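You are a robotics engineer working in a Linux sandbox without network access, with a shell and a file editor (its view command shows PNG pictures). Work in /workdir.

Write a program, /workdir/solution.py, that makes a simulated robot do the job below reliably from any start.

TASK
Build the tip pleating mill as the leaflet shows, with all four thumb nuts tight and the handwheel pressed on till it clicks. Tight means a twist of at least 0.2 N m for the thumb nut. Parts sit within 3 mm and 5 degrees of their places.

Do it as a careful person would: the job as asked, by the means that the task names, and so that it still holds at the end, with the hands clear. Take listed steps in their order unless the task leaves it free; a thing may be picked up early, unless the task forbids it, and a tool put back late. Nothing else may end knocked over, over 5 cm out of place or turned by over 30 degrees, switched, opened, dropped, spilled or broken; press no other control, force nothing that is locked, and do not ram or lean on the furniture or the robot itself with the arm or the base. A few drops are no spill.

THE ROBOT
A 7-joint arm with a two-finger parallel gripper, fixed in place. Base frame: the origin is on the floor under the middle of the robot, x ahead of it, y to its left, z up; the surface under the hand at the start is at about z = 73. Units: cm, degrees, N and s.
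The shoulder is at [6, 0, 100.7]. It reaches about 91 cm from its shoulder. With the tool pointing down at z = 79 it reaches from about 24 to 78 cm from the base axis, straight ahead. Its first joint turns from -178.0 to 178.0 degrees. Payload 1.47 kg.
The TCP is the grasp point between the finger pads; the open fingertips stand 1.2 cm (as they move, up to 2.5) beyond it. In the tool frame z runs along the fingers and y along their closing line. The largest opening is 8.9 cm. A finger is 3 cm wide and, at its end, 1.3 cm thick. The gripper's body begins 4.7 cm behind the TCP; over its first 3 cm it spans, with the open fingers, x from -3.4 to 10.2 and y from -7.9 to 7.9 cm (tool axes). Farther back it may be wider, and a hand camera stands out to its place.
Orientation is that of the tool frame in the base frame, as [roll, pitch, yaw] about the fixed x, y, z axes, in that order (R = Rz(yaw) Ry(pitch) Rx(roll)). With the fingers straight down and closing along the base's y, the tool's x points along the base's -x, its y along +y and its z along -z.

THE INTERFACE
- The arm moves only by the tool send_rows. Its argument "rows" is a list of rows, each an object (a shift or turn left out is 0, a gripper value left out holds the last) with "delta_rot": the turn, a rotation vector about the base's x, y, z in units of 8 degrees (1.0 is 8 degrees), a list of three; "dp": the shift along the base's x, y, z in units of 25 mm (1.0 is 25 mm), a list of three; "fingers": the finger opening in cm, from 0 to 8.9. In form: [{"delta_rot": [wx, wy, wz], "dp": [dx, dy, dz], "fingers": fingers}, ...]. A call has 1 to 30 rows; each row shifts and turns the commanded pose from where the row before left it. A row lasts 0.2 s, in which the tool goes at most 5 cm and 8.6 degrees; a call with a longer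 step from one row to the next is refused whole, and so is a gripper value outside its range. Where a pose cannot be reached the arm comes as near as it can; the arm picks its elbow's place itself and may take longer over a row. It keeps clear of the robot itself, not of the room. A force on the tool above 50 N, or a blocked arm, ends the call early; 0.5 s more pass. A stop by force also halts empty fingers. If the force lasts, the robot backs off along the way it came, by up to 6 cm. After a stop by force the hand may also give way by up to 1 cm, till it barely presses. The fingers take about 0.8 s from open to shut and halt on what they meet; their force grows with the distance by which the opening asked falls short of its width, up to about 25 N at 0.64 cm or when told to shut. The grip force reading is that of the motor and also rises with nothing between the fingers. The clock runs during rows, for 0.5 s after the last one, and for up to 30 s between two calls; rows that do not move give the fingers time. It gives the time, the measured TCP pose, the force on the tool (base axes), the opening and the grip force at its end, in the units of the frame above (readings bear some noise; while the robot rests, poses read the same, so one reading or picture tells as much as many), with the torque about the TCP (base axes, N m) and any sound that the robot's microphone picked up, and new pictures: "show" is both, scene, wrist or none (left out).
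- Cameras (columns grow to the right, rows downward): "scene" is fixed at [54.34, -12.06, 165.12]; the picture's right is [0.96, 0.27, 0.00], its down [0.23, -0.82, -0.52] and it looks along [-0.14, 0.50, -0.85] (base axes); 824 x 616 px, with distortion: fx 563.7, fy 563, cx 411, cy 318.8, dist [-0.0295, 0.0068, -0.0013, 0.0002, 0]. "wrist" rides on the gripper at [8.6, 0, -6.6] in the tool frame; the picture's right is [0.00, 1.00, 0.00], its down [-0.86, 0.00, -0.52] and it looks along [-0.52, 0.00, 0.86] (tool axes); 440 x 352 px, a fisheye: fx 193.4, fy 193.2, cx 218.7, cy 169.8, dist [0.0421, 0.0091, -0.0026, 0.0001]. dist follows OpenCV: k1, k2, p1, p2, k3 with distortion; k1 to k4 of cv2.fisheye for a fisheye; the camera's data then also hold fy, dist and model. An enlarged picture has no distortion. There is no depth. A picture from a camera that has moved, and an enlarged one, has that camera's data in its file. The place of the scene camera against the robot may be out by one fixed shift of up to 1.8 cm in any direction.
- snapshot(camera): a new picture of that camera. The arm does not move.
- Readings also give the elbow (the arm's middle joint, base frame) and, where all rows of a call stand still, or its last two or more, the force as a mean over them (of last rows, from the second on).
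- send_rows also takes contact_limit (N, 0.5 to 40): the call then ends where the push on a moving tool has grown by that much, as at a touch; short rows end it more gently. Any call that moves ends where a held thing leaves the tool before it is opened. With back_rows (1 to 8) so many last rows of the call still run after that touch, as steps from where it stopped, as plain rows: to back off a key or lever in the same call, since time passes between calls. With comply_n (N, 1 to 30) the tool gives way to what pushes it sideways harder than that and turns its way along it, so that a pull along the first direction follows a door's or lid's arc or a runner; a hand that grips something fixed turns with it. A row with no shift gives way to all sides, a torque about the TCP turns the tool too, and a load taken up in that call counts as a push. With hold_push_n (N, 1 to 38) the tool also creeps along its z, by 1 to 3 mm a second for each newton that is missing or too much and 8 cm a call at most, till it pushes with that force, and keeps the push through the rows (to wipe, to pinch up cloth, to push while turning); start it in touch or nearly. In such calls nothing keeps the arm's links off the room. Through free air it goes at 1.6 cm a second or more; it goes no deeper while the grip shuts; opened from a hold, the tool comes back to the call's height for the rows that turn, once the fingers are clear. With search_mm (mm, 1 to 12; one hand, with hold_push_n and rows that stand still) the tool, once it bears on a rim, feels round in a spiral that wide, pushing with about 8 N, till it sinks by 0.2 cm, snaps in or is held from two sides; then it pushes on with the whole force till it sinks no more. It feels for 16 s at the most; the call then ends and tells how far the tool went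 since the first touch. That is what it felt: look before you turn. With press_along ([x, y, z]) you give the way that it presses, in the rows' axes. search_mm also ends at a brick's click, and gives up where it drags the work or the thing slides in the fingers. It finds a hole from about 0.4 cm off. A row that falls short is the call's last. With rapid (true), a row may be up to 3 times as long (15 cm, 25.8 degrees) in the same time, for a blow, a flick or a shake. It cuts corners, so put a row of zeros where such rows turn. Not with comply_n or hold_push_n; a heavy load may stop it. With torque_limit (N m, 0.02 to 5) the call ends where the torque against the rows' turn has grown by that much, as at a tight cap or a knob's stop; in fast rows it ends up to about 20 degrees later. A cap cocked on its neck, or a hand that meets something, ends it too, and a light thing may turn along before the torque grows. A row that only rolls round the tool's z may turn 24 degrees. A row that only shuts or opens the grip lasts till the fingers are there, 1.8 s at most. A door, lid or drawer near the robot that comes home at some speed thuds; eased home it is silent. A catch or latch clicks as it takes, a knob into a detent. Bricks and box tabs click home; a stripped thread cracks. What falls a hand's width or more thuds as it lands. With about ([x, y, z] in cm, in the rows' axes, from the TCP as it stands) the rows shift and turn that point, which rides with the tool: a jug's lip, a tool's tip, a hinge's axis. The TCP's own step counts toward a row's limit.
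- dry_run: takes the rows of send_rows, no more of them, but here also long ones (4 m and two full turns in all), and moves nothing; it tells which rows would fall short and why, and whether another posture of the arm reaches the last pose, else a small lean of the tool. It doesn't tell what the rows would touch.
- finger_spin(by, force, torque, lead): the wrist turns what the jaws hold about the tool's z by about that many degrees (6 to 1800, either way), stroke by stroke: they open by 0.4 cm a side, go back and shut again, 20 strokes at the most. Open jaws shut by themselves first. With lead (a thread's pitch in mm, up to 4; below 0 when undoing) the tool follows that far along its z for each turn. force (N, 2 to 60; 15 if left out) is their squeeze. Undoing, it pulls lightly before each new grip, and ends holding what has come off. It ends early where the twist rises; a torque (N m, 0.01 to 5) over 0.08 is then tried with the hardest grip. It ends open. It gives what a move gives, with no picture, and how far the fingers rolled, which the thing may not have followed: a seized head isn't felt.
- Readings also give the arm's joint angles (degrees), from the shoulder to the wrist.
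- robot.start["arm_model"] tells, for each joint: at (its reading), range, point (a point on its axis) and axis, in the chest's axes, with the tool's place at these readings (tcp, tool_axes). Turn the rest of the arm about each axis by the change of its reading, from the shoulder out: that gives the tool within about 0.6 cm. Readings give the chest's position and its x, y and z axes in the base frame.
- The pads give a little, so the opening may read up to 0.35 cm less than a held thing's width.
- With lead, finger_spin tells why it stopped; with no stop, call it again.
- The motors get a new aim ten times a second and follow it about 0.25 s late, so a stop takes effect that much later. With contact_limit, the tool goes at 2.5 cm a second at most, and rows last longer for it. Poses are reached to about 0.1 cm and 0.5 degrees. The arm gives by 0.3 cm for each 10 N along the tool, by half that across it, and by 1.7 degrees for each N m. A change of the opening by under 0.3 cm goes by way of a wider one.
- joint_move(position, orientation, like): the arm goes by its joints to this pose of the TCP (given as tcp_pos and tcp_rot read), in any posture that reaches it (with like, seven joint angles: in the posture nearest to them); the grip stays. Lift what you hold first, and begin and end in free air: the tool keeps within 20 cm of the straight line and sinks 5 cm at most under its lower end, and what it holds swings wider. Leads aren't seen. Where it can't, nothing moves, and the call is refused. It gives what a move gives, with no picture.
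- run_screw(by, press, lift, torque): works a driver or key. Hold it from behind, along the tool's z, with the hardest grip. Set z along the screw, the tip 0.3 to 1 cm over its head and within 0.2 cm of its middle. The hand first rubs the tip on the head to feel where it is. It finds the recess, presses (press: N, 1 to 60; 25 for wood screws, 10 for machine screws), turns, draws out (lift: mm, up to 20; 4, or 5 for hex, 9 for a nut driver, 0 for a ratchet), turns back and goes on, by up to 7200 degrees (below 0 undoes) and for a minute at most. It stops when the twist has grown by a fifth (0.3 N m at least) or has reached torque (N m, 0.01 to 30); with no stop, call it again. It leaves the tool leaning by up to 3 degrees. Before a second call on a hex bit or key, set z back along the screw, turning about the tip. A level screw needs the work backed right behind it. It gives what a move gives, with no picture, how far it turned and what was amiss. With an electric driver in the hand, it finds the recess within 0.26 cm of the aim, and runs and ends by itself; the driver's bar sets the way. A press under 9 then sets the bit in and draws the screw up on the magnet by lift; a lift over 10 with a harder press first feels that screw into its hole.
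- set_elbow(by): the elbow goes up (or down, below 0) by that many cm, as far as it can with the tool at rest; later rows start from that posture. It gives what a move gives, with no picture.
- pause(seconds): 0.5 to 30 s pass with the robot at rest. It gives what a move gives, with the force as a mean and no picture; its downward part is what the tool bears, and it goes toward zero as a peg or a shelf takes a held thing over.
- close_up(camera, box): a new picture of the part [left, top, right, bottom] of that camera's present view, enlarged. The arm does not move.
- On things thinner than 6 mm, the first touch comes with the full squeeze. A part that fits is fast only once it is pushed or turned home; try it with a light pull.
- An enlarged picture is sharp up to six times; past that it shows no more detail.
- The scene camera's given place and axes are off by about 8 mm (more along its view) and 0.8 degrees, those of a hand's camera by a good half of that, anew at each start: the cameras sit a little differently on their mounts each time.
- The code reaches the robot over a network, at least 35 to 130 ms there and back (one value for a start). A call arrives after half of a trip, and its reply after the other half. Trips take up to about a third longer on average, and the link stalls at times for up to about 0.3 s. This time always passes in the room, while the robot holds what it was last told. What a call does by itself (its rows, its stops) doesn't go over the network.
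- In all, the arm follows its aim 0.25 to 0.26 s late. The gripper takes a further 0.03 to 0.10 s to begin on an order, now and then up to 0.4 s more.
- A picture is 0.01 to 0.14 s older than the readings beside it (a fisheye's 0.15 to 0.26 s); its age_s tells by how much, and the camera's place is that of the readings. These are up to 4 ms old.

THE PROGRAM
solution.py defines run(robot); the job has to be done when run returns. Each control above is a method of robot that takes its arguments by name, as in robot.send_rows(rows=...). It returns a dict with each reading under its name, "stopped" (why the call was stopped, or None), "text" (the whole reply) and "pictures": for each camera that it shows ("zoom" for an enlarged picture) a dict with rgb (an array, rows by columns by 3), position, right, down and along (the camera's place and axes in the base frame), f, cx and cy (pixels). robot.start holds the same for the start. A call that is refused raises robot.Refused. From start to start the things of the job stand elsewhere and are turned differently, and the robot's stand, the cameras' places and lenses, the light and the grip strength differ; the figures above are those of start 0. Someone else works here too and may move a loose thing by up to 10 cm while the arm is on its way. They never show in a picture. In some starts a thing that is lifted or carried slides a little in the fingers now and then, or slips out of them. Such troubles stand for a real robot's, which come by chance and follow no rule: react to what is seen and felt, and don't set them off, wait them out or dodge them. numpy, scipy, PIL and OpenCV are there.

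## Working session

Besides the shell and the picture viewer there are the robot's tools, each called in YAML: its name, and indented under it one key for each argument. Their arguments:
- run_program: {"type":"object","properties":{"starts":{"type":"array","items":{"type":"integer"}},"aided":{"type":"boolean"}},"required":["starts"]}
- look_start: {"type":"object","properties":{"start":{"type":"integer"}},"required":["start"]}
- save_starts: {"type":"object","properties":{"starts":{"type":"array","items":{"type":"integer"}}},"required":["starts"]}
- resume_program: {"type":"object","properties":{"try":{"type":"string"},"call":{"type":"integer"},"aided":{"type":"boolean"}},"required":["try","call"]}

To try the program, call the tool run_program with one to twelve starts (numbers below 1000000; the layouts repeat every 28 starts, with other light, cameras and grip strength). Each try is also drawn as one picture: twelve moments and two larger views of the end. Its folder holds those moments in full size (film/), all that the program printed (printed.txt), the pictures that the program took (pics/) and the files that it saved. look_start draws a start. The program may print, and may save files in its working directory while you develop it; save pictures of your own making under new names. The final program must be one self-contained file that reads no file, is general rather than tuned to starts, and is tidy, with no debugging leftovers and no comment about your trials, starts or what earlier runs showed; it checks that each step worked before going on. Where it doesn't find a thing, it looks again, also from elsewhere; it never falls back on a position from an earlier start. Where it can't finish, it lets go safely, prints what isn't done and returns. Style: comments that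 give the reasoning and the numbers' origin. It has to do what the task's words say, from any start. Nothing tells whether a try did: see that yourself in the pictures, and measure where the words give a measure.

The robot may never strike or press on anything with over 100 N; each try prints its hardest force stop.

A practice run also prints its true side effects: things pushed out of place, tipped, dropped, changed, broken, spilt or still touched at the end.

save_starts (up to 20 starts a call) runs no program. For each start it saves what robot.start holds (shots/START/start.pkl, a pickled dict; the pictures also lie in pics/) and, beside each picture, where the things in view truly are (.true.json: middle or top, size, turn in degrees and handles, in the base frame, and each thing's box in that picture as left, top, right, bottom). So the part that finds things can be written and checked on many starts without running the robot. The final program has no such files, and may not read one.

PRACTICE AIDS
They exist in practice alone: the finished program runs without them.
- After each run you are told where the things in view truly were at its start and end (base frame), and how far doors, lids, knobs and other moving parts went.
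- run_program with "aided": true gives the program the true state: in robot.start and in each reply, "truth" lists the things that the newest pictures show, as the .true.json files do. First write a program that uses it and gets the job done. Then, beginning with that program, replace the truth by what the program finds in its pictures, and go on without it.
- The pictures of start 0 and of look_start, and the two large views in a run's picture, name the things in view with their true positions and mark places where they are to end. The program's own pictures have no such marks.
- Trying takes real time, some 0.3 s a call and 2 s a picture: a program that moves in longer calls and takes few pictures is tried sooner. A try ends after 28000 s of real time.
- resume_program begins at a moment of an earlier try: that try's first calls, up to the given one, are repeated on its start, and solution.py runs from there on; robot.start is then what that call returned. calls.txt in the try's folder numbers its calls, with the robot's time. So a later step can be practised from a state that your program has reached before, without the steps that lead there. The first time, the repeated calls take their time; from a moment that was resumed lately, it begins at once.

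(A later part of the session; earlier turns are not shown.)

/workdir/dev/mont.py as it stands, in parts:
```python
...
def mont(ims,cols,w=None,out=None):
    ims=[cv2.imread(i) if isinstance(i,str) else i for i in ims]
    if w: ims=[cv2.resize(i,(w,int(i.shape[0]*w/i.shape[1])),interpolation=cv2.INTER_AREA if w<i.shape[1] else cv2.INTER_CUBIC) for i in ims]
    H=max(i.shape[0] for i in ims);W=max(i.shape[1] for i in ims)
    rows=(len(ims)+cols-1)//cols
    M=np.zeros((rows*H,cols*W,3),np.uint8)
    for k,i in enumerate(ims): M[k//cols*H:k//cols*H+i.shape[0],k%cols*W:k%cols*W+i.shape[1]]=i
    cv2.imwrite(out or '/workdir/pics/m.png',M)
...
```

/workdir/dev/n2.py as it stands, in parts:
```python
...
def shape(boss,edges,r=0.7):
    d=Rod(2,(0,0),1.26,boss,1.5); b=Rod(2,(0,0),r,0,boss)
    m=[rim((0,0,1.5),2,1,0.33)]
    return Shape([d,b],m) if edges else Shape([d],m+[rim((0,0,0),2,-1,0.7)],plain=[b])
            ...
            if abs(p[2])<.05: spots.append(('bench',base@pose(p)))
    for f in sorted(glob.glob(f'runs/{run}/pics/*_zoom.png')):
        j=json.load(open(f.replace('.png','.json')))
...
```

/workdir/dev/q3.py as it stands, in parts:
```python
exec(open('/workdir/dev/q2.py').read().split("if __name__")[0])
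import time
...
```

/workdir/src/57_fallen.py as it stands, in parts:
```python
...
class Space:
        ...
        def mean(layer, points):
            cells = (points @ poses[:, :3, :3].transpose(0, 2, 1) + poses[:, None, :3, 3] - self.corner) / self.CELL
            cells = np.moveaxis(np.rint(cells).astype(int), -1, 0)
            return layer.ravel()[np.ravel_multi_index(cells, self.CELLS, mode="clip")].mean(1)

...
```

run_program:
  starts: [20,21,22,23,24,25,26,27,311,322]
  aided: false

```text
start 20: the program ran to its end; ended at 1214 s after 282 calls; force stops 0; side effects: none; picture: runs/044_start20/film.png
truly, at the start (base frame, cm): brown bearing block middle [34.8, 60.8, 73.7], turned -153.0 degrees; brown bearing block middle [16.2, 38.2, 73.7], turned 31.0 degrees; white bearing block middle [14.2, 65.6, 74.5], turned -136.0 degrees; white bearing block middle [25.9, 45.9, 74.5], turned 54.0 degrees; blue bearing block middle [22.6, 57.7, 74.0], turned -12.0 degrees; blue bearing block middle [3.2, 47.4, 74.0], turned -179.0 degrees; steel roller middle [55.1, 23.3, 75.3], turned 28.0 degrees; brass roller middle [59.7, 27.6, 75.3], turned 28.0 degrees; feed guide middle [41.2, 15.1, 74.0], turned -166.0 degrees; catch tray middle [7.7, 57.9, 74.5], turned -74.0 degrees; handwheel middle [64.8, 16.3, 76.3], turned -152.0 degrees; thumb nut middle [25.6, 37.3, 73.7], turned 36.0 degrees; thumb nut middle [26.9, 23.2, 73.7], turned 70.0 degrees; thumb nut middle [34.1, 43.4, 73.7], turned 22.0 degrees; thumb nut middle [49.0, 5.0, 73.7], turned 130.0 degrees
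truly, at the end (base frame, cm): brown bearing block middle [40.7, 28.5, 77.3], turned 135.0 degrees; brown bearing block middle [32.8, 36.5, 77.3], turned -45.0 degrees; white bearing block middle [40.7, 28.5, 79.6], turned 135.0 degrees; white bearing block middle [32.8, 36.5, 79.6], turned -45.0 degrees; blue bearing block middle [32.8, 36.6, 82.1], turned -45.0 degrees; blue bearing block middle [40.8, 28.5, 82.1], turned 135.0 degrees; steel roller middle [37.8, 31.4, 78.1], turned 45.0 degrees; brass roller middle [36.8, 32.4, 81.1], turned 45.0 degrees; feed guide middle [32.4, 28.2, 80.0], turned -45.0 degrees; catch tray middle [41.8, 37.6, 75.7], turned -45.0 degrees; handwheel middle [43.5, 25.7, 78.1], turned -135.0 degrees; thumb nut middle [30.8, 34.5, 83.8], turned 7.0 degrees; thumb nut middle [42.7, 30.6, 83.8], turned 46.0 degrees; thumb nut middle [34.8, 38.5, 83.8], turned 2.0 degrees; thumb nut middle [38.7, 26.6, 83.8], turned 156.0 degrees

start 21: the program ran to its end; ended at 1213 s after 279 calls; force stops 0; side effects: none; picture: runs/044_start21/film.png
truly, at the start (base frame, cm): brown bearing block middle [34.8, 34.5, 73.7], turned 168.0 degrees; brown bearing block middle [17.4, 53.2, 73.7], turned 102.0 degrees; white bearing block middle [22.6, 38.2, 74.5], turned 94.0 degrees; white bearing block middle [54.3, 41.3, 74.5], turned -137.0 degrees; blue bearing block middle [43.2, 58.7, 74.0], turned -104.0 degrees; blue bearing block middle [39.6, 46.4, 74.0], turned 26.0 degrees; steel roller middle [68.9, 17.6, 75.3], turned 50.0 degrees; brass roller middle [71.6, 23.2, 75.3], turned 50.0 degrees; feed guide middle [56.9, 5.5, 74.0], turned -3.0 degrees; catch tray middle [25.5, 47.8, 74.5], turned 62.0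 degrees; handwheel middle [80.5, 14.6, 76.3], turned -130.0 degrees; thumb nut middle [36.5, 18.6, 73.7], turned -27.0 degrees; thumb nut middle [63.1, 43.8, 73.7], turned -154.0 degrees; thumb nut middle [69.4, 6.4, 73.7], turned -3.0 degrees; thumb nut middle [32.2, 25.5, 73.7], turned -150.0 degrees
truly, at the end (base frame, cm): brown bearing block middle [43.4, 33.0, 77.3], turned 135.0 degrees; brown bearing block middle [51.3, 25.1, 77.3], turned 135.0 degrees; white bearing block middle [51.3, 25.1, 79.6], turned 135.0 degrees; white bearing block middle [43.4, 33.0, 79.6], turned -45.0 degrees; blue bearing block middle [51.3, 25.1, 82.1], turned -45.0 degrees; blue bearing block middle [43.3, 33.0, 82.1], turned -45.0 degrees; steel roller middle [48.4, 28.0, 78.1], turned 45.0 degrees; brass roller middle [47.3, 29.1, 81.1], turned 45.0 degrees; feed guide middle [42.9, 24.7, 80.0], turned -45.0 degrees; catch tray middle [52.5, 34.1, 75.7], turned 135.0 degrees; handwheel middle [54.1, 22.3, 78.1], turned -135.0 degrees; thumb nut middle [53.3, 27.0, 83.8], turned -31.0 degrees; thumb nut middle [41.4, 31.0, 83.8], turned -164.0 degrees; thumb nut middle [49.4, 23.1, 83.8], turned -50.0 degrees; thumb nut middle [45.4, 34.9, 83.8], turned -140.0 degrees

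start 22: the program ran to its end; ended at 1372 s after 340 calls; force stops 0; side effects: none; picture: runs/044_start22/film.png
truly, at the start (base frame, cm): brown bearing block middle [48.6, 59.8, 73.7], turned 119.0 degrees; brown bearing block middle [38.1, 30.9, 73.7], turned 145.0 degrees; white bearing block middle [49.0, 40.7, 74.5], turned -142.0 degrees; white bearing block middle [24.8, 30.4, 74.5], turned 90.0 degrees; blue bearing block middle [32.2, 19.1, 74.0], turned 19.0 degrees; blue bearing block middle [39.0, 47.3, 74.0], turned -124.0 degrees; steel roller middle [66.7, 8.4, 75.3], turned 51.0 degrees; brass roller middle [69.3, 14.0, 75.3], turned 51.0 degrees; feed guide middle [56.6, 1.7, 74.0], turned 135.0 degrees; catch tray middle [30.5, 52.4, 74.5], turned -41.0 degrees; handwheel middle [78.4, 5.6, 76.3], turned -129.0 degrees; thumb nut middle [79.4, 18.9, 73.7], turned 18.0 degrees; thumb nut middle [46.6, 5.1, 73.7], turned 154.0 degrees; thumb nut middle [51.7, -5.8, 73.7], turned -60.0 degrees; thumb nut middle [55.9, 33.5, 73.7], turned 91.0 degrees; leaflet middle [76.1, 43.7, 86.3], turned -49.0 degrees
truly, at the end (base frame, cm): brown bearing block middle [51.3, 18.0, 77.3], turned 135.0 degrees; brown bearing block middle [43.4, 25.9, 77.3], turned 135.0 degrees; white bearing block middle [43.4, 25.9, 79.6], turned -45.0 degrees; white bearing block middle [51.3, 18.0, 79.6], turned 135.0 degrees; blue bearing block middle [43.4, 25.9, 82.1], turned -45.0 degrees; blue bearing block middle [51.4, 18.0, 82.1], turned -45.0 degrees; steel roller middle [48.5, 20.9, 78.1], turned 45.0 degrees; brass roller middle [47.3, 22.0, 81.1], turned 45.0 degrees; feed guide middle [43.0, 17.5, 80.0], turned -45.0 degrees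; catch tray middle [52.4, 27.1, 75.7], turned -45.0 degrees; handwheel middle [54.2, 15.2, 78.1], turned -135.0 degrees; thumb nut middle [49.4, 16.0, 83.8], turned 12.0 degrees; thumb nut middle [53.3, 19.9, 83.8], turned 70.0 degrees; thumb nut middle [41.4, 23.9, 83.8], turned -67.0 degrees; thumb nut middle [45.4, 27.9, 83.8], turned 40.0 degrees

start 23: the program ran to its end; ended at 1296 s after 295 calls; force stops 0; side effects: none; picture: runs/044_start23/film.png
truly, at the start (base frame, cm): brown bearing block middle [28.5, 68.2, 73.7], turned 90.0 degrees; brown bearing block middle [32.2, 44.6, 73.7], turned -21.0 degrees; white bearing block middle [8.5, 44.0, 74.5], turned 22.0 degrees; white bearing block middle [39.9, 51.7, 74.5], turned 63.0 degrees; blue bearing block middle [20.4, 39.9, 74.0], turned 107.0 degrees; blue bearing block middle [44.6, 42.8, 74.0], turned -147.0 degrees; steel roller middle [60.5, 16.1, 75.3], turned 56.0 degrees; brass roller middle [62.6, 21.9, 75.3], turned 56.0 degrees; feed guide middle [54.7, 6.2, 74.0], turned -148.0 degrees; catch tray middle [17.5, 62.1, 74.5], turned 161.0 degrees; handwheel middle [72.3, 14.3, 76.3], turned -124.0 degrees; thumb nut middle [53.5, 34.8, 73.7], turned -93.0 degrees; thumb nut middle [51.9, 27.2, 73.7], turned 58.0 degrees; thumb nut middle [38.7, 10.1, 73.7], turned 121.0 degrees; thumb nut middle [63.2, 0.2, 73.7], turned -112.0 degrees
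truly, at the end (base frame, cm): brown bearing block middle [44.3, 25.0, 77.3], turned 135.0 degrees; brown bearing block middle [36.4, 32.9, 77.3], turned -45.0 degrees; white bearing block middle [44.3, 25.0, 79.6], turned -45.0 degrees; white bearing block middle [36.4, 32.9, 79.6], turned 135.0 degrees; blue bearing block middle [44.3, 25.0, 82.1], turned 135.0 degrees; blue bearing block middle [36.3, 32.9, 82.1], turned -45.0 degrees; steel roller middle [41.4, 28.0, 78.1], turned 45.0 degrees; brass roller middle [40.3, 29.0, 81.1], turned 45.0 degrees; feed guide middle [36.0, 24.6, 80.0], turned -45.0 degrees; catch tray middle [45.5, 34.1, 75.7], turned 135.0 degrees; handwheel middle [47.1, 22.2, 78.1], turned -135.0 degrees; thumb nut middle [38.3, 34.9, 83.8], turned -101.0 degrees; thumb nut middle [46.2, 27.0, 83.8], turned 42.0 degrees; thumb nut middle [34.4, 31.0, 83.8], turned 136.0 degrees; thumb nut middle [42.3, 23.1, 83.8], turned -156.0 degrees

start 24: the program ran to its end; ended at 1290 s after 311 calls; force stops 0; side effects: none; picture: runs/044_start24/film.png
truly, at the start (base frame, cm): brown bearing block middle [39.8, 44.6, 73.7], turned -95.0 degrees; brown bearing block middle [18.8, 47.9, 73.7], turned -167.0 degrees; white bearing block middle [46.0, 16.4, 74.5], turned 114.0 degrees; white bearing block middle [28.9, 35.9, 74.5], turned 42.0 degrees; blue bearing block middle [34.1, 59.6, 74.0], turned 47.0 degrees; blue bearing block middle [28.0, 51.7, 74.0], turned 119.0 degrees; steel roller middle [58.6, 18.1, 75.3], turned 47.0 degrees; brass roller middle [61.6, 23.5, 75.3], turned 47.0 degrees; feed guide middle [52.6, 5.7, 74.0], turned -106.0 degrees; catch tray middle [8.2, 57.7, 74.5], turned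 -31.0 degrees; handwheel middle [70.1, 14.5, 76.3], turned -133.0 degrees; thumb nut middle [79.4, 7.0, 73.7], turned -121.0 degrees; thumb nut middle [74.5, 9.8, 73.7], turned -115.0 degrees; thumb nut middle [63.1, 1.8, 73.7], turned 26.0 degrees; thumb nut middle [72.1, 2.8, 73.7], turned 148.0 degrees; roller board middle [62.2, 19.0, 73.6], turned -43.0 degrees
truly, at the end (base frame, cm): brown bearing block middle [36.4, 32.9, 77.3], turned -45.0 degrees; brown bearing block middle [44.3, 25.0, 77.3], turned 135.0 degrees; white bearing block middle [44.3, 25.0, 79.6], turned 135.0 degrees; white bearing block middle [36.3, 33.0, 79.6], turned -45.0 degrees; blue bearing block middle [44.2, 25.0, 82.1], turned 135.0 degrees; blue bearing block middle [36.3, 32.9, 82.1], turned 135.0 degrees; steel roller middle [41.4, 27.9, 78.1], turned 45.0 degrees; brass roller middle [40.2, 29.1, 81.1], turned 45.0 degrees; feed guide middle [35.9, 24.6, 80.0], turned -45.0 degrees; catch tray middle [45.4, 34.1, 75.7], turned -45.0 degrees; handwheel middle [47.1, 22.2, 78.1], turned -135.0 degrees; thumb nut middle [42.3, 23.1, 83.8], turned -153.0 degrees; thumb nut middle [46.2, 27.0, 83.8], turned 150.0 degrees; thumb nut middle [38.3, 34.9, 83.8], turned -2.0 degrees; thumb nut middle [34.4, 31.0, 83.8], turned 92.0 degrees

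start 25: the program ran to its end; ended at 1197 s after 275 calls; force stops 0; side effects: none; picture: runs/044_start25/film.png
truly, at the start (base frame, cm): brown bearing block middle [15.1, 55.7, 73.7], turned -155.0 degrees; brown bearing block middle [29.3, 57.4, 73.7], turned 37.0 degrees; white bearing block middle [15.7, 41.9, 74.5], turned -76.0 degrees; white bearing block middle [40.9, 46.9, 74.5], turned -33.0 degrees; blue bearing block middle [51.3, 45.4, 74.0], turned 50.0 degrees; blue bearing block middle [26.3, 50.1, 74.0], turned -5.0 degrees; steel roller middle [63.9, 16.2, 75.3], turned 65.0 degrees; brass roller middle [65.0, 22.3, 75.3], turned 65.0 degrees; feed guide middle [55.1, 0.1, 74.0], turned -164.0 degrees; catch tray middle [33.0, 42.1, 74.5], turned 155.0 degrees; handwheel middle [75.9, 16.3, 76.3], turned -115.0 degrees; thumb nut middle [19.8, 35.3, 73.7], turned 165.0 degrees; thumb nut middle [45.5, 10.8, 73.7], turned 167.0 degrees; thumb nut middle [38.6, 14.0, 73.7], turned -128.0 degrees; thumb nut middle [30.1, 20.2, 73.7], turned 91.0 degrees; leaflet middle [61.5, 59.2, 86.3], turned -46.0 degrees
truly, at the end (base frame, cm): brown bearing block middle [44.3, 25.0, 77.3], turned 135.0 degrees; brown bearing block middle [36.4, 32.9, 77.3], turned 135.0 degrees; white bearing block middle [44.3, 25.0, 79.6], turned -45.0 degrees; white bearing block middle [36.3, 32.9, 79.6], turned -45.0 degrees; blue bearing block middle [36.4, 33.0, 82.1], turned -45.0 degrees; blue bearing block middle [44.3, 25.0, 82.1], turned -45.0 degrees; steel roller middle [41.4, 27.9, 78.1], turned 45.0 degrees; brass roller middle [40.3, 28.9, 81.1], turned 45.0 degrees; feed guide middle [36.0, 24.6, 80.0], turned -45.0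 degrees; catch tray middle [45.4, 34.1, 75.7], turned 135.0 degrees; handwheel middle [47.1, 22.2, 78.1], turned -135.0 degrees; thumb nut middle [34.4, 31.0, 83.8], turned 153.0 degrees; thumb nut middle [42.3, 23.1, 83.8], turned 159.0 degrees; thumb nut middle [46.2, 27.0, 83.8], turned 141.0 degrees; thumb nut middle [38.3, 34.9, 83.8], turned 67.0 degrees

start 26: the program ran to its end; ended at 1736 s after 432 calls; force stops 0; side effects: none; picture: runs/044_start26/film.png
truly, at the start (base frame, cm): brown bearing block middle [54.2, 44.0, 73.7], turned -93.0 degrees; brown bearing block middle [30.9, 71.5, 73.7], turned 103.0 degrees; white bearing block middle [25.5, 63.4, 74.5], turned 138.0 degrees; white bearing block middle [35.1, 57.1, 74.5], turned 124.0 degrees; blue bearing block middle [18.9, 39.5, 74.0], turned 85.0 degrees; blue bearing block middle [28.3, 48.4, 74.0], turned 177.0 degrees; steel roller middle [56.2, 24.2, 75.3], turned 44.0 degrees; brass roller middle [59.4, 29.5, 75.3], turned 44.0 degrees; feed guide middle [57.9, 2.7, 74.0], turned -13.0 degrees; catch tray middle [9.9, 53.7, 74.5], turned 13.0 degrees; handwheel middle [67.5, 20.2, 76.3], turned -136.0 degrees; thumb nut middle [38.6, 20.8, 73.7], turned 156.0 degrees; thumb nut middle [41.1, 10.3, 73.7], turned 137.0 degrees; thumb nut middle [48.6, 8.6, 73.7], turned -99.0 degrees; thumb nut middle [80.3, 13.6, 73.7], turned 18.0 degrees; roller board middle [59.8, 25.0, 73.6], turned -46.0 degrees
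truly, at the end (base frame, cm): brown bearing block middle [36.4, 40.1, 77.3], turned -45.0 degrees; brown bearing block middle [44.2, 32.2, 77.3], turned 135.0 degrees; white bearing block middle [44.2, 32.1, 79.6], turned 135.0 degrees; white bearing block middle [36.3, 40.1, 79.6], turned 135.0 degrees; blue bearing block middle [44.3, 32.1, 82.1], turned 135.0 degrees; blue bearing block middle [36.4, 40.1, 82.1], turned 135.0 degrees; steel roller middle [41.4, 35.0, 78.1], turned 45.0 degrees; brass roller middle [40.3, 36.0, 81.1], turned 45.0 degrees; feed guide middle [36.0, 31.7, 80.0], turned -45.0 degrees; catch tray middle [45.4, 41.1, 75.7], turned -45.0 degrees; handwheel middle [47.1, 29.3, 78.1], turned -135.0 degrees; thumb nut middle [38.3, 42.0, 83.8], turned 83.0 degrees; thumb nut middle [46.2, 34.1, 83.8], turned 108.0 degrees; thumb nut middle [34.4, 38.0, 83.8], turned -150.0 degrees; thumb nut middle [42.3, 30.1, 83.8], turned 61.0 degrees

start 27: the program ran to its end; ended at 1555 s after 393 calls; force stops 0; side effects: none; picture: runs/044_start27/film.png
truly, at the start (base frame, cm): brown bearing block middle [79.7, 4.1, 73.7], turned 17.0 degrees; brown bearing block middle [51.8, 25.9, 73.7], turned 119.0 degrees; white bearing block middle [74.8, 13.5, 74.5], turned -14.0 degrees; white bearing block middle [75.1, -12.5, 74.5], turned -110.0 degrees; blue bearing block middle [66.8, 4.9, 74.0], turned 148.0 degrees; blue bearing block middle [64.5, 28.7, 74.0], turned 173.0 degrees; steel roller middle [67.8, -38.3, 75.3], turned 2.0 degrees; brass roller middle [73.7, -36.6, 75.3], turned 2.0 degrees; feed guide middle [52.9, -41.8, 74.0], turned -86.0 degrees; catch tray middle [52.9, 16.7, 74.5], turned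 68.0 degrees; handwheel middle [73.3, -49.0, 76.3], turned -178.0 degrees; thumb nut middle [46.2, -0.1, 73.7], turned 79.0 degrees; thumb nut middle [45.2, -19.9, 73.7], turned 40.0 degrees; thumb nut middle [49.4, -24.9, 73.7], turned -13.0 degrees; thumb nut middle [44.6, -10.6, 73.7], turned -26.0 degrees
truly, at the end (base frame, cm): brown bearing block middle [59.0, -7.4, 77.3], turned 91.0 degrees; brown bearing block middle [59.0, -18.6, 77.3], turned 90.0 degrees; white bearing block middle [59.0, -18.6, 79.6], turned -90.0 degrees; white bearing block middle [59.0, -7.4, 79.6], turned -89.0 degrees; blue bearing block middle [59.0, -7.5, 82.1], turned 90.0 degrees; blue bearing block middle [59.0, -18.7, 82.1], turned 90.0 degrees; steel roller middle [59.0, -14.5, 78.1], turned 0.0 degrees; brass roller middle [59.0, -13.0, 81.1], turned 0.0 degrees; feed guide middle [52.8, -13.1, 80.0], turned -90.0 degrees; catch tray middle [66.1, -13.0, 75.7], turned 90.0 degrees; handwheel middle [59.1, -22.6, 78.1], turned -180.0 degrees; thumb nut middle [61.8, -7.4, 83.8], turned 55.0 degrees; thumb nut middle [56.2, -18.6, 83.8], turned -18.0 degrees; thumb nut middle [61.8, -18.6, 83.8], turned -40.0 degrees; thumb nut middle [56.2, -7.4, 83.8], turned -42.0 degrees

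start 311: the program ran to its end; ended at 1274 s after 305 calls; force stops 0; side effects: none; picture: runs/044_start311/film.png
truly, at the start (base frame, cm): brown bearing block middle [13.0, 53.0, 73.7], turned 159.0 degrees; brown bearing block middle [22.7, 66.7, 73.7], turned 30.0 degrees; white bearing block middle [18.4, 45.3, 74.5], turned -154.0 degrees; white bearing block middle [35.6, 77.8, 74.5], turned 23.0 degrees; blue bearing block middle [7.2, 64.5, 74.0], turned -29.0 degrees; blue bearing block middle [34.7, 57.8, 74.0], turned -104.0 degrees; steel roller middle [55.9, 32.1, 75.3], turned 61.0 degrees; brass roller middle [57.3, 38.1, 75.3], turned 61.0 degrees; feed guide middle [56.2, 15.1, 74.0], turned -141.0 degrees; catch tray middle [46.8, 53.2, 74.5], turned 37.0 degrees; handwheel middle [67.9, 31.4, 76.3], turned -119.0 degrees; thumb nut middle [32.7, 50.4, 73.7], turned 30.0 degrees; thumb nut middle [27.5, 29.0, 73.7], turned -71.0 degrees; thumb nut middle [78.4, 23.8, 73.7], turned -178.0 degrees; thumb nut middle [39.8, 28.6, 73.7], turned -133.0 degrees
truly, at the end (base frame, cm): brown bearing block middle [32.8, 43.6, 77.3], turned 135.0 degrees; brown bearing block middle [40.7, 35.6, 77.3], turned -45.0 degrees; white bearing block middle [32.8, 43.6, 79.6], turned -45.0 degrees; white bearing block middle [40.7, 35.6, 79.6], turned -45.0 degrees; blue bearing block middle [40.7, 35.6, 82.1], turned -45.0 degrees; blue bearing block middle [32.8, 43.6, 82.1], turned -45.0 degrees; steel roller middle [37.9, 38.5, 78.1], turned 45.0 degrees; brass roller middle [36.8, 39.6, 81.1], turned 45.0 degrees; feed guide middle [32.4, 35.2, 80.0], turned -45.0 degrees; catch tray middle [41.9, 44.6, 75.7], turned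 -45.0 degrees; handwheel middle [43.6, 32.7, 78.1], turned -135.0 degrees; thumb nut middle [34.8, 45.5, 83.8], turned 3.0 degrees; thumb nut middle [30.8, 41.6, 83.8], turned -109.0 degrees; thumb nut middle [38.7, 33.7, 83.8], turned 170.0 degrees; thumb nut middle [42.7, 37.6, 83.8], turned -154.0 degrees

start 322: the program ran to its end; ended at 1338 s after 328 calls; force stops 0; side effects: none; picture: runs/044_start322/film.png
truly, at the start (base frame, cm): brown bearing block middle [27.1, 49.3, 73.7], turned 60.0 degrees; brown bearing block middle [49.8, 48.4, 73.7], turned 68.0 degrees; white bearing block middle [39.6, 54.4, 74.5], turned -172.0 degrees; white bearing block middle [59.3, 45.1, 74.5], turned -56.0 degrees; blue bearing block middle [32.6, 33.4, 74.0], turned 86.0 degrees; blue bearing block middle [35.1, 45.9, 74.0], turned -26.0 degrees; steel roller middle [66.8, 17.9, 75.3], turned 45.0 degrees; brass roller middle [69.9, 23.3, 75.3], turned 45.0 degrees; feed guide middle [52.1, 13.7, 74.0], turned 68.0 degrees; catch tray middle [35.3, 20.9, 74.5], turned 137.0 degrees; handwheel middle [78.1, 14.0, 76.3], turned -135.0 degrees; thumb nut middle [79.3, 24.4, 73.7], turned 93.0 degrees; thumb nut middle [40.2, 14.9, 73.7], turned 14.0 degrees; thumb nut middle [59.8, -0.1, 73.7], turned -7.0 degrees; thumb nut middle [76.2, 2.8, 73.7], turned 129.0 degrees; roller board middle [70.4, 18.8, 73.6], turned -45.0 degrees
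truly, at the end (base frame, cm): brown bearing block middle [51.4, 25.0, 77.3], turned 135.0 degrees; brown bearing block middle [43.5, 33.0, 77.3], turned 135.0 degrees; white bearing block middle [51.4, 25.1, 79.6], turned 135.0 degrees; white bearing block middle [43.5, 33.0, 79.6], turned -45.0 degrees; blue bearing block middle [43.4, 33.0, 82.1], turned -45.0 degrees; blue bearing block middle [51.4, 25.1, 82.1], turned -45.0 degrees; steel roller middle [48.4, 28.0, 78.1], turned 45.0 degrees; brass roller middle [47.4, 29.1, 81.1], turned 45.0 degrees; feed guide middle [42.9, 24.6, 80.0], turned -45.0 degrees; catch tray middle [52.4, 34.0, 75.7], turned 134.0 degrees; handwheel middle [54.1, 22.2, 78.1], turned -135.0 degrees; thumb nut middle [53.3, 27.0, 83.8], turned 101.0 degrees; thumb nut middle [45.4, 34.9, 83.8], turned 7.0 degrees; thumb nut middle [41.4, 31.0, 83.8], turned -17.0 degrees; thumb nut middle [49.4, 23.1, 83.8], turned 121.0 degrees
```

```bash
cd /workdir && ls runs/044_start26 && for s in 20 21 22 23 24 25 26 27 311 322; do echo "$s printed: [$(cat runs/044_start$s/printed.txt)] spins $(grep -c finger_spin runs/044_start$s/calls.txt) joint_moves $(grep -c joint_move runs/044_start$s/calls.txt) snapshots $(grep -c snapshot runs/044_start$s/calls.txt)"; done; head -5 runs/044_start26/calls.txt
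cat > dev/final_check.py <<'EOF'
import numpy as np
# x, y of: brown2, white2, blue2, steel, brass, guide, tray, wheel, nuts4 (from the tool's reply)
E={20:(-45,[40.7,28.5,32.8,36.5,40.7,28.5,32.8,36.5,32.8,36.6,40.8,28.5,37.8,31.4,36.8,32.4,32.4,28.2,41.8,37.6,43.5,25.7,30.8,34.5,42.7,30.6,34.8,38.5,38.7,26.6]),
21:(-45,[43.4,33.0,51.3,25.1,51.3,25.1,43.4,33.0,51.3,25.1,43.3,33.0,48.4,28.0,47.3,29.1,42.9,24.7,52.5,34.1,54.1,22.3,53.3,27.0,41.4,31.0,49.4,23.1,45.4,34.9]),
22:(-45,[51.3,18.0,43.4,25.9,43.4,25.9,51.3,18.0,43.4,25.9,51.4,18.0,48.5,20.9,47.3,22.0,43.0,17.5,52.4,27.1,54.2,15.2,49.4,16.0,53.3,19.9,41.4,23.9,45.4,27.9]),
23:(-45,[44.3,25.0,36.4,32.9,44.3,25.0,36.4,32.9,44.3,25.0,36.3,32.9,41.4,28.0,40.3,29.0,36.0,24.6,45.5,34.1,47.1,22.2,38.3,34.9,46.2,27.0,34.4,31.0,42.3,23.1]),
24:(-45,[36.4,32.9,44.3,25.0,44.3,25.0,36.3,33.0,44.2,25.0,36.3,32.9,41.4,27.9,40.2,29.1,35.9,24.6,45.4,34.1,47.1,22.2,42.3,23.1,46.2,27.0,38.3,34.9,34.4,31.0]),
25:(-45,[44.3,25.0,36.4,32.9,44.3,25.0,36.3,32.9,36.4,33.0,44.3,25.0,41.4,27.9,40.3,28.9,36.0,24.6,45.4,34.1,47.1,22.2,34.4,31.0,42.3,23.1,46.2,27.0,38.3,34.9]),
26:(-45,[36.4,40.1,44.2,32.2,44.2,32.1,36.3,40.1,44.3,32.1,36.4,40.1,41.4,35.0,40.3,36.0,36.0,31.7,45.4,41.1,47.1,29.3,38.3,42.0,46.2,34.1,34.4,38.0,42.3,30.1]),
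27:(-90,[59.0,-7.4,59.0,-18.6,59.0,-18.6,59.0,-7.4,59.0,-7.5,59.0,-18.7,59.0,-14.5,59.0,-13.0,52.8,-13.1,66.1,-13.0,59.1,-22.6,61.8,-7.4,56.2,-18.6,61.8,-18.6,56.2,-7.4]),
311:(-45,[32.8,43.6,40.7,35.6,32.8,43.6,40.7,35.6,40.7,35.6,32.8,43.6,37.9,38.5,36.8,39.6,32.4,35.2,41.9,44.6,43.6,32.7,34.8,45.5,30.8,41.6,38.7,33.7,42.7,37.6]),
322:(-45,[51.4,25.0,43.5,33.0,51.4,25.1,43.5,33.0,43.4,33.0,51.4,25.1,48.4,28.0,47.4,29.1,42.9,24.6,52.4,34.0,54.1,22.2,53.3,27.0,45.4,34.9,41.4,31.0,49.4,23.1])}
want=[[(5.6,0),(-5.6,0)]]*6+[[(1.555,0)],[(0,0)],[(0,-6.2)],[(0,7.2)],[(9.64,0)]]
names='brown brown white white blue blue steel brass guide tray wheel'.split()
for s,(yaw,v) in E.items():
    p=np.reshape(v,(-1,2)); c=p[-4:].mean(0); a=np.radians(yaw); R=np.array([[np.cos(a),-np.sin(a)],[np.sin(a),np.cos(a)]])
    q=(p-c)@R; e=[min(np.linalg.norm(q[i]-w) for w in want[i]) for i in range(11)]
    print(s,'worst %.2f cm (%s)'%(max(e),names[int(np.argmax(e))]))
EOF
python dev/final_check.py
```

```text
calls.txt
film
film.png
pics
printed.txt
solution.py
20 printed: [] spins 16 joint_moves 0 snapshots 22
21 printed: [] spins 16 joint_moves 0 snapshots 21
22 printed: [] spins 16 joint_moves 0 snapshots 35
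23 printed: [] spins 16 joint_moves 0 snapshots 26
24 printed: [] spins 16 joint_moves 0 snapshots 29
25 printed: [] spins 16 joint_moves 0 snapshots 21
26 printed: [] spins 16 joint_moves 0 snapshots 55
27 printed: [] spins 16 joint_moves 0 snapshots 46
311 printed: [] spins 16 joint_moves 0 snapshots 28
322 printed: [] spins 16 joint_moves 0 snapshots 28
1 4.2 s send_rows
2 4.3 s snapshot
3 5.3 s close_up
4 8.8 s send_rows
5 8.9 s snapshot
20 worst 0.16 cm (brass)
21 worst 0.15 cm (wheel)
22 worst 0.11 cm (tray)
23 worst 0.11 cm (tray)
24 worst 0.14 cm (brass)
25 worst 0.10 cm (brass)
26 worst 0.13 cm (brown)
27 worst 0.11 cm (wheel)
311 worst 0.11 cm (tray)
322 worst 0.12 cm (steel)
```

View /workdir/runs/044_start26/film.png

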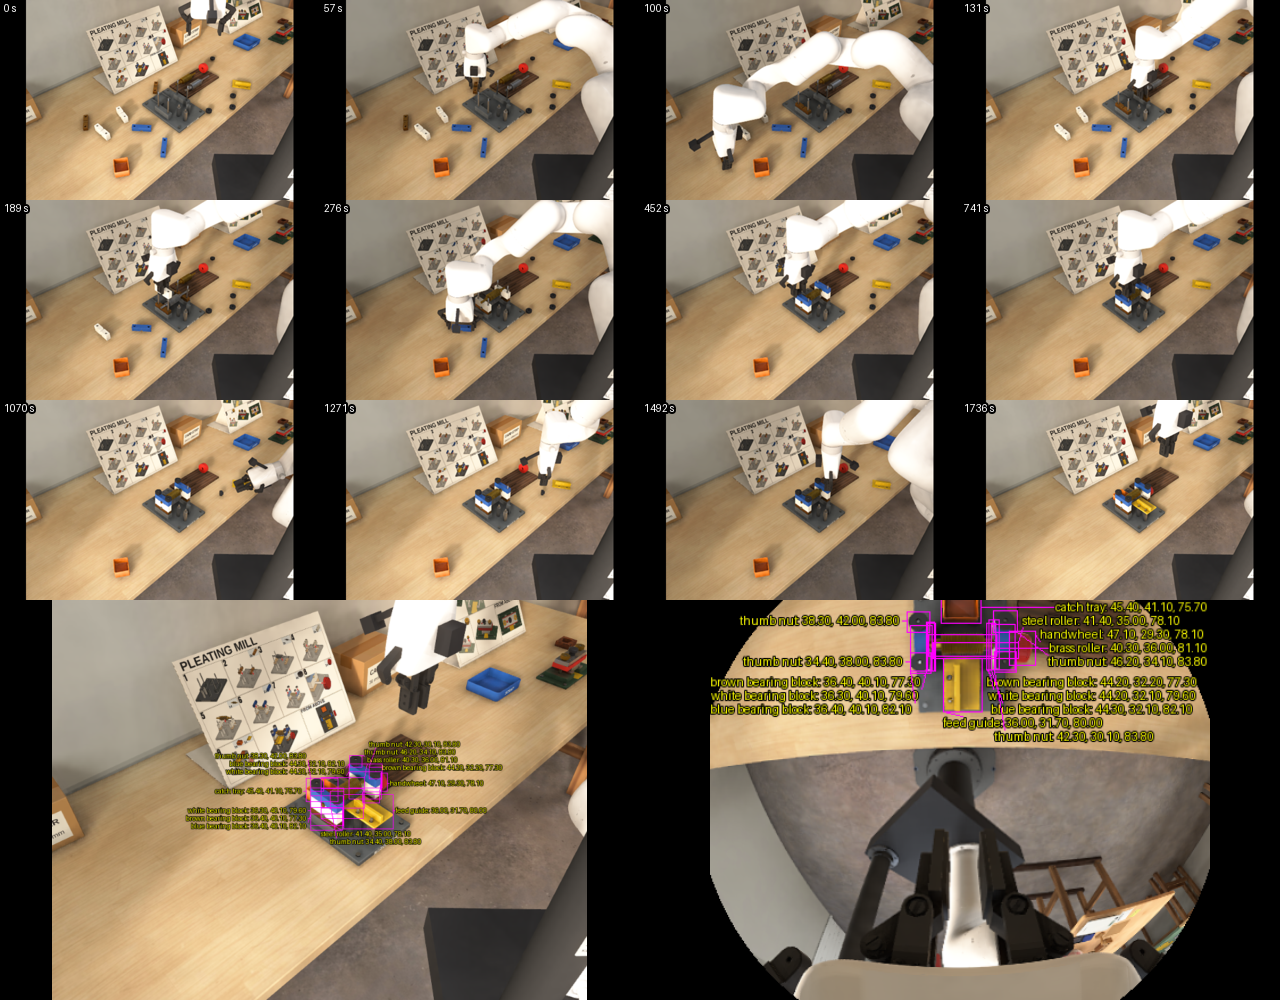

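```bash
cd /workdir && cat > dev/story.py <<'EOF'
# prints, for a try, each close_up with the camera's height and place, grouped by grips
import sys,glob,json,re,numpy as np
for d in sys.argv[1:]:
    L=[l.split() for l in open(d+'/calls.txt')]
    s=''.join({'send_rows':'m','snapshot':'S','close_up':'c','finger_spin':'T','pause':'p','set_elbow':'e','joint_move':'J'}[l[3]] for l in L)
    # four-sided looks
    print(d, 'four-sided looks at', [(L[m.start()][0],L[m.start()][1]) for m in re.finditer('(?:[mep]+Sc){4,}',s) if m.start()>15])
    print('   ',s)
EOF
python dev/story.py runs/044_start{20,21,22,23,24,25,26,27,311,322}; cat runs/044_start26/pics/$(ls runs/044_start26/pics | grep zoom.json | head -1)
```

```text
runs/044_start20 four-sided looks at []
    mScmScmepScmScmScmScmScmmcmmcmmmmcmmScmmcmmcmmmmScmmcmmcmmmmcmScmmcmmcmmmmcmScmmcmmcmmmmcmScmmcmmcmmmmcmScmmcmmcmmmmcmScmmcmmcmmmmcmScmmcmmcmmmmcmScmmcmmcmmmmTmTmTmTmcmScmmcmmcmmmmTmTmTmTmcmScmmcmmcmmmmTmTmTmTmcmScmmcmmcmmmmTmTmTmTmcmScmmcmmcmmmmmmcmScmmcmmcmmmpmmmcmScmmcmmcmmmmcmm
runs/044_start21 four-sided looks at []
    mScmScmScmScmScmScmScmmcmmcmmmmcmScmmcmmcmmpmpmmmcmScmmcmmcmmmmcmScmmcmmcmmmmcmScmmcmmcmmmmcmScmmcmmcmmmmcmScmmcmmcmmpmmmcmScmmcmmcmmmmcmcmScmmcmmcmmmmTmTmTmTmcmScmmcmmcmmpmmmTmTmTmTmcmScmmcmmcmmpmmmmmTmTmTmTmcmScmmcmmcmmmmTmTmTmTmcmScmmcmmcmmmmmmcmScmmcmmcmmmmmcmScmmcmmcmmmmcmm
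runs/044_start22 four-sided looks at [('206', '741.6'), ('252', '1006.0')]
    mScmScmScmScmScmScmScmmcmmcmmmmcmScmmcmmcmmmmScmmcmmcmmmmcmScmmcmmcmmmmcmScmmcmmcmmpmpmmmmmcmScmmcmmcmmmmcmScmmcmmcmmmmcmScmmcmmcmmmmcmScmmcmmcmmpmmmcmScmmcmmcmmpmmmTmTmTmTmcmScmmcmmcmmmmTmTmTmTmcmScmmmmmSmScmScmScmScmScmScmmcmmcmmmmTmTmTmTmcmScmmcmmcmmmmScmScmScmScmScmScmmcmmcmmmmTmTmTmTmcmScmmcmmcmmmmmmcmScmmcmmcmmmmmcmmScmmcmmmcmmmmcmm
runs/044_start23 four-sided looks at [('250', '1169.7')]
    mScmScmScmScmScmScmScmmcmmcmmmmcmScmmcmmcmmpmmmcmScmmcmmcmmmmcmScmmcmmcmmmmcmScmmcmmcmmpmmmcmScmmcmmcmmmmcmScmmcmmcmmmmcmcmScmmcmmcmmmmcmmScmmcmmcmmmmTmTmTmTmcmScmmcmmcmmmmTmTmTmTmcmScmmcmmcmmmmTmTmTmTmcmScmmcmmcmmpmmmTmTmTmTmcmScmmcmmcmmmmmmcmScmmcmmmmScmScmScmScmScmmcmmcmmmmmcmScmmcmmcmmmmcmm
runs/044_start24 four-sided looks at [('33', '82.5')]
    mScmScmScmScmScmScmScmmcmmcmmmmcmScmmmmScmScmScmScmScmScmmcmmcmmpmpmmmcmScmmcmmcmmmmcmmScmmcmmcmmmmcmScmmcmmcmmmmcmScmmcmmcmmmmcmScmmcmmcmmmmcmScmmcmmcmmmmcmScmmcmmcmmmmTmTmTmTmcmScmScmmcmmcmmpmmmTmTmTmTmcmScmmcmmcmmmmTmTmTmmTmcmScmmcmmcmmmmScmmcmmcmmpmmmTmTmTmTmcmScmmcmmcmmmmmmcmScmmcmmcmmmmmcmScmmcmmcmmmmcmm
runs/044_start25 four-sided looks at []
    mScmScmScmScmScmScmScmmcmmcmmmmcmepScmmcmmcmmpmpmmmcmScmmcmmcmmmmcmScmmcmmcmmmmcmScmmcmmcmmmmcmScmmcmmcmmmmcmcmScmmcmmcmmmmcmScmmcmmcmmmmcmScmmcmmcmmmmTmTmTmmTmcmScmmcmmcmmmmTmTmTmmTmcmScmmcmmcmmmmTmTmTmTmcmScmmcmmcmmmmTmTmTmTmcmScmmcmmcmmmmmmcmScmmcmmcmmmmmcmScmmcmmcmmmmcmm
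runs/044_start26 four-sided looks at [('236', '955.1'), ('264', '1066.5'), ('288', '1146.1'), ('315', '1257.4'), ('344', '1350.1')]
    mScmScmScmScmScmScmScmmcmmcmmmmcmScmmcmmcmmmmScmmcmmcmmmmcmScmmcmmcmmmmcmScmmcmmcmmmmcmSmSmScmmcmmcmmmmcmScmmcmmcmmmmcmScmmcmmcmmpmmmcmScmmcmmcmmmmcmScmmcmmcmmpmmmTmTmTmmTmcmScmmcmmcmmmmTmTmTmTmcmScmmcmmcmmmmTmTmTmTmcmScmmcmmcmmmmScmmcmmmmScmScmScmScmScmScmmcmmmcmmmmScmScmScmScmScmScmmcmmmmScmScmScmScmScmScmmcmmcmmmmepScmScmScmScmScmScmmcmmcmmmmepScmScmScmScmScmScmmcmmcmmmmTmTmTmTmcmScmmcmmcmmmmmmcmScmmcmmcmmmmmcmScmmcmmcmmmmcmm
runs/044_start27 four-sided looks at [('51', '114.6'), ('75', '225.8'), ('102', '311.8'), ('130', '396.4')]
    mScmScmScmScmScmScmScmmcmmcmmmmScmmcmmcmmmmcmScmmcmmmmScmScmScmScmScmmcmmcmmmmScmScmScmScmScmScmmcmmcmmmmScmScmScmScmScmmScmmcmmcmmmmScmScmScmScmScmScmmcmmcmmmmcmScmmcmmcmmmmcmScmmcmmcmmmmcmScmmcmmcmmmmcmScmmcmmcmmmmcmScmmcmmcmmmmcmScmmcmmcmmmmcmScmmcmmcmmmmTmTmTmTmcmScmmcmmcmmmmTmTmTmmTmcmScmmcmmcmmmmTmTmTmTmcmScmmcmmcmmmmTmTmTmTmcmScmmcmmcmmmmScmmcmmcmmmmmmcmScmmcmmcmmmmmcmScmmcmmcmmmmcmm
runs/044_start311 four-sided looks at [('84', '193.5')]
    mScmScmScmScmScmScmScmmcmmcmmmmcmScmmcmmcmmmmcmScmmcmmcmmmmcmScmmcmmcmmmmcmScmmcmmcmmmmScmScmScmScmScmScmmcmmcmmmmcmScmmcmmcmmmmcmScmmcmmcmmmmcmScmmcmmcmmmmcmScmmcmmcmmmmTmTmTmTmcmmScmmcmmcmmmmTmTmTmTmcmScmmcmmcmmmmTmTmTmTmcmScmmcmmcmmmmScmmcmmcmmmmTmTmTmTmcmScmmcmmcmmmmmmcmScmmcmmcmmmmmcmScmmcmmcmmmmcmm
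runs/044_start322 four-sided looks at [('183', '545.6')]
    mScmScmepScmScmScmScmScmmcmmcmmmmcmScmmcmmcmmmmcmScmmcmmcmmmmcmScmmcmmcmmpmmmcmScmmcmmcmmpmmmcmScmmcmmcmmmmcmScmmcmmcmmpmmmcmScmmcmmcmmmmcmScmmcmmcmmpmmmmmTmTmTmTmcmScmmcmmcmmmmScmmcmmmmScmScmScmScmScmmcmmcmmpmmmTmTmTmTmcmScmmcmmcmmmmTmTmTmTmcmScmmcmmcmmmmTmTmTmTmcmScmmcmmcmmmmmmcmScmmcmmcmmmmScmmcmmcmmmmmcmScmmcmmcmmpmmmmmcmm
{"position": [44.18, 27.31, 109.24], "right": [0.4893, 0.8596, 0.1469], "down": [0.8519, -0.5072, 0.1305], "along": [0.1868, 0.0613, -0.9804], "f": 412.6, "cx": 225.2, "cy": 398.0, "age_s": 0.226}
```

```bash
cd /workdir && cat > dev/sheet.py <<'EOF'
import sys,glob,cv2,numpy as np
sys.path.insert(0,'/workdir/dev'); from mont import mont
d,a,b=sys.argv[1],int(sys.argv[2]),int(sys.argv[3])
ims=[]
for f in sorted(glob.glob(d+'/pics/*_zoom.png')):
    n=int(f.split('/')[-1][:3])
    if a<=n<=b:
        im=cv2.imread(f); k=170/max(im.shape[:2]); im=cv2.resize(im,None,fx=k,fy=k,interpolation=cv2.INTER_AREA)
        cv2.putText(im,str(n),(2,14),0,0.5,(0,0,255),1); ims.append(im)
mont(ims,9,None,sys.argv[4]); print(len(ims))
EOF
python dev/sheet.py runs/044_start26 240 410 pics/a.png; python dev/sheet.py runs/044_start27 30 185 pics/b.png
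```

```text
43
38
```

View /workdir/pics/a.png

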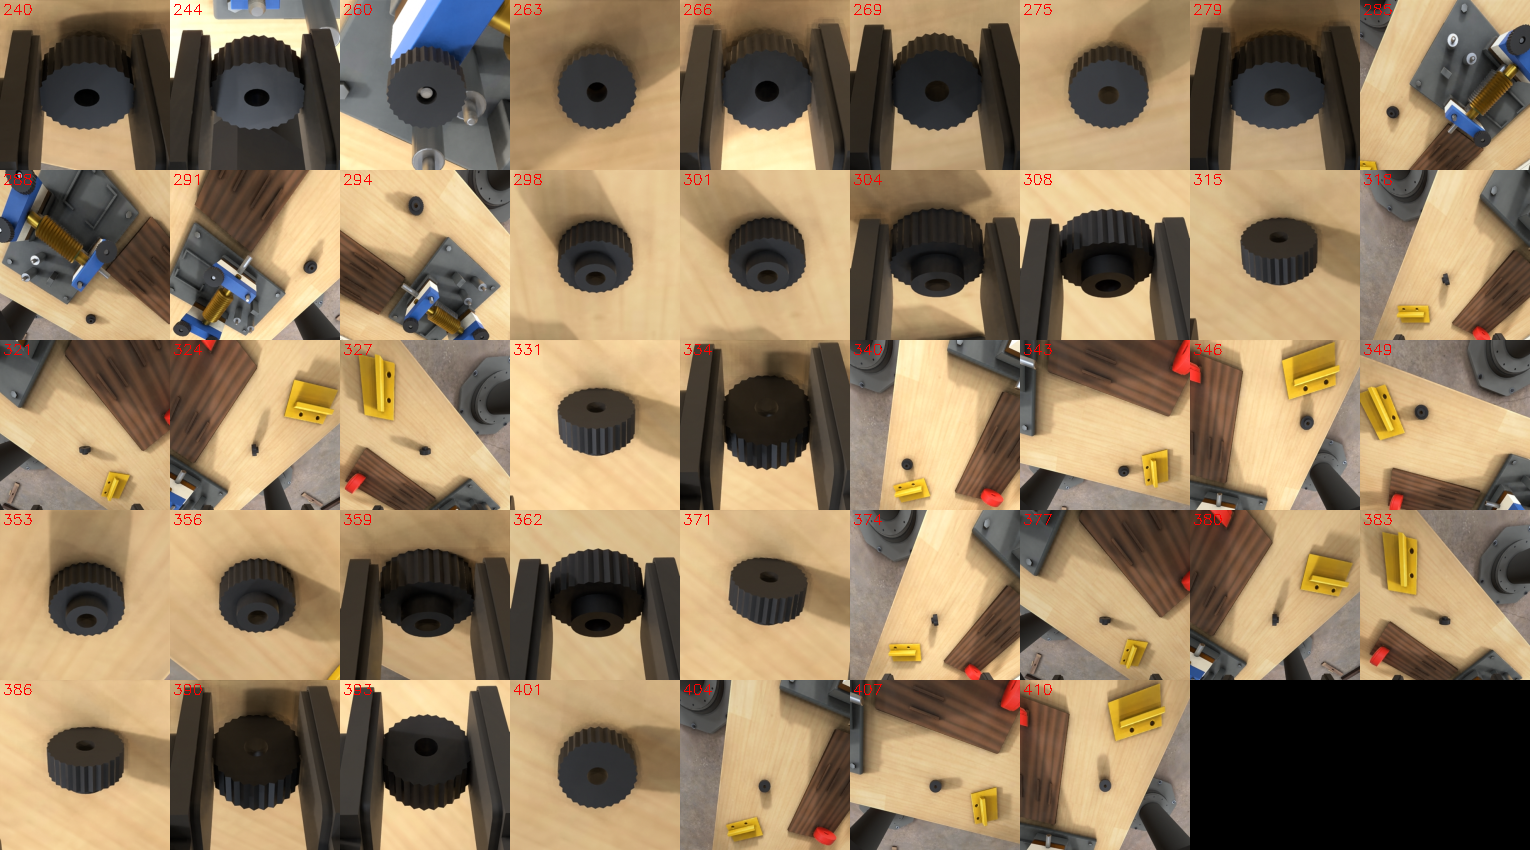

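View /workdir/pics/b.png

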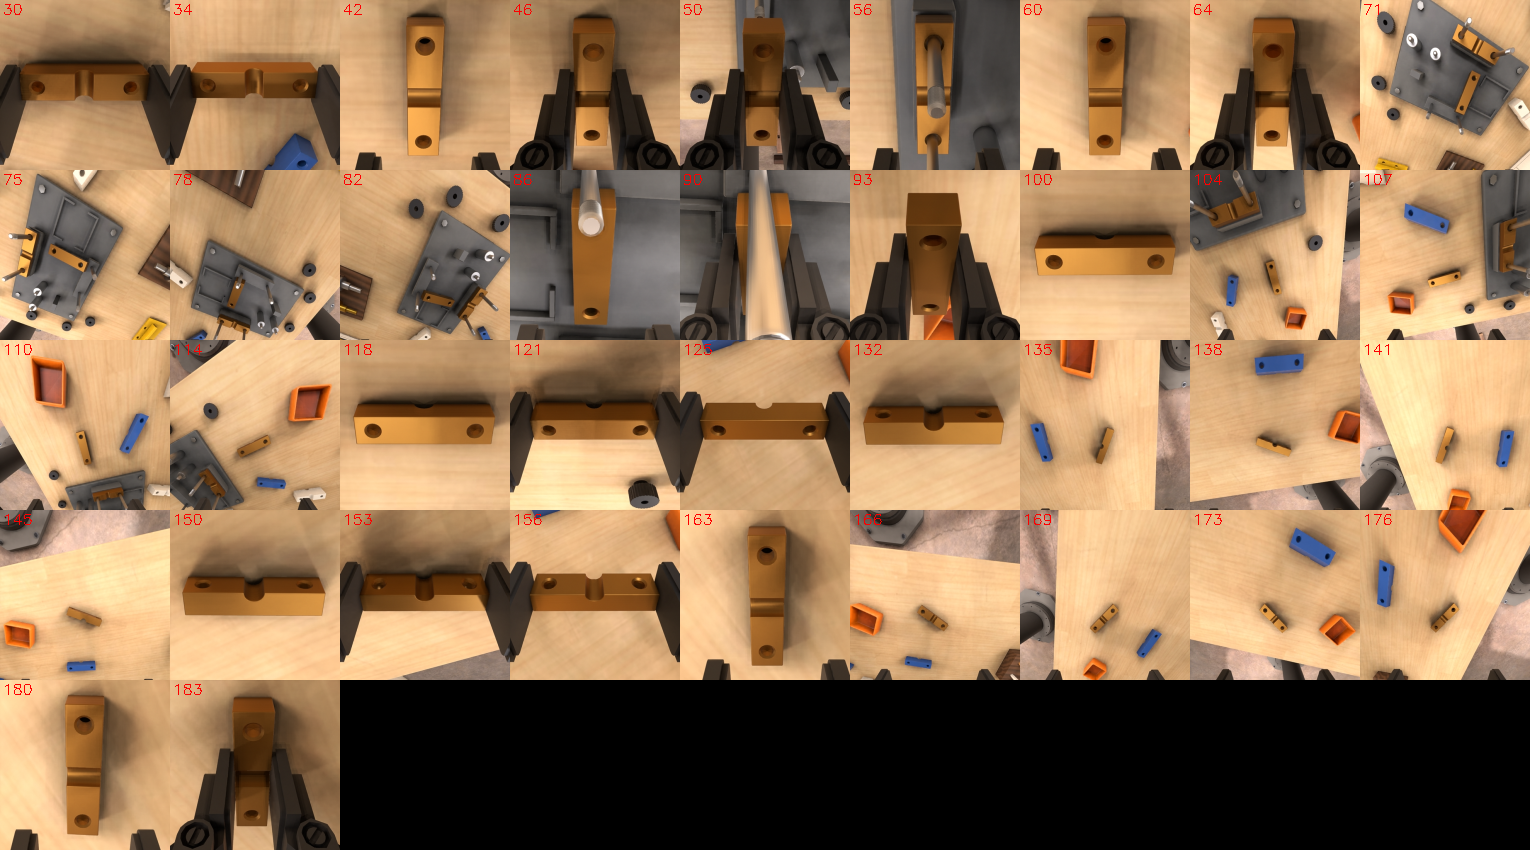

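```bash
cd /workdir && cat > dev/sheet2.py <<'EOF'
import sys,glob,cv2,numpy as np,re
sys.path.insert(0,'/workdir/dev'); from mont import mont
ims=[]
for s,calls in ((22,(206,252)),(23,(250,)),(24,(33,)),(311,(84,)),(322,(183,))):
    d=f'/workdir/runs/044_start{s}'
    L=[l.split() for l in open(d+'/calls.txt')]; cu=[int(l[0]) for l in L if l[3]=='close_up']
    fs=sorted(glob.glob(d+'/pics/*_zoom.png')); assert len(fs)==len(cu)
    for c in calls:
        i=np.searchsorted(cu,c)
        for f in fs[i-3:i+6]:
            im=cv2.imread(f); k=170/max(im.shape[:2]); im=cv2.resize(im,None,fx=k,fy=k,interpolation=cv2.INTER_AREA)
            cv2.putText(im,f'{s}:{f.split("/")[-1][:3]}',(2,14),0,0.5,(0,0,255),1); ims.append(im)
mont(ims,9,None,'/workdir/pics/a.png')
EOF
python dev/sheet2.py
```

```text
(no output)
```

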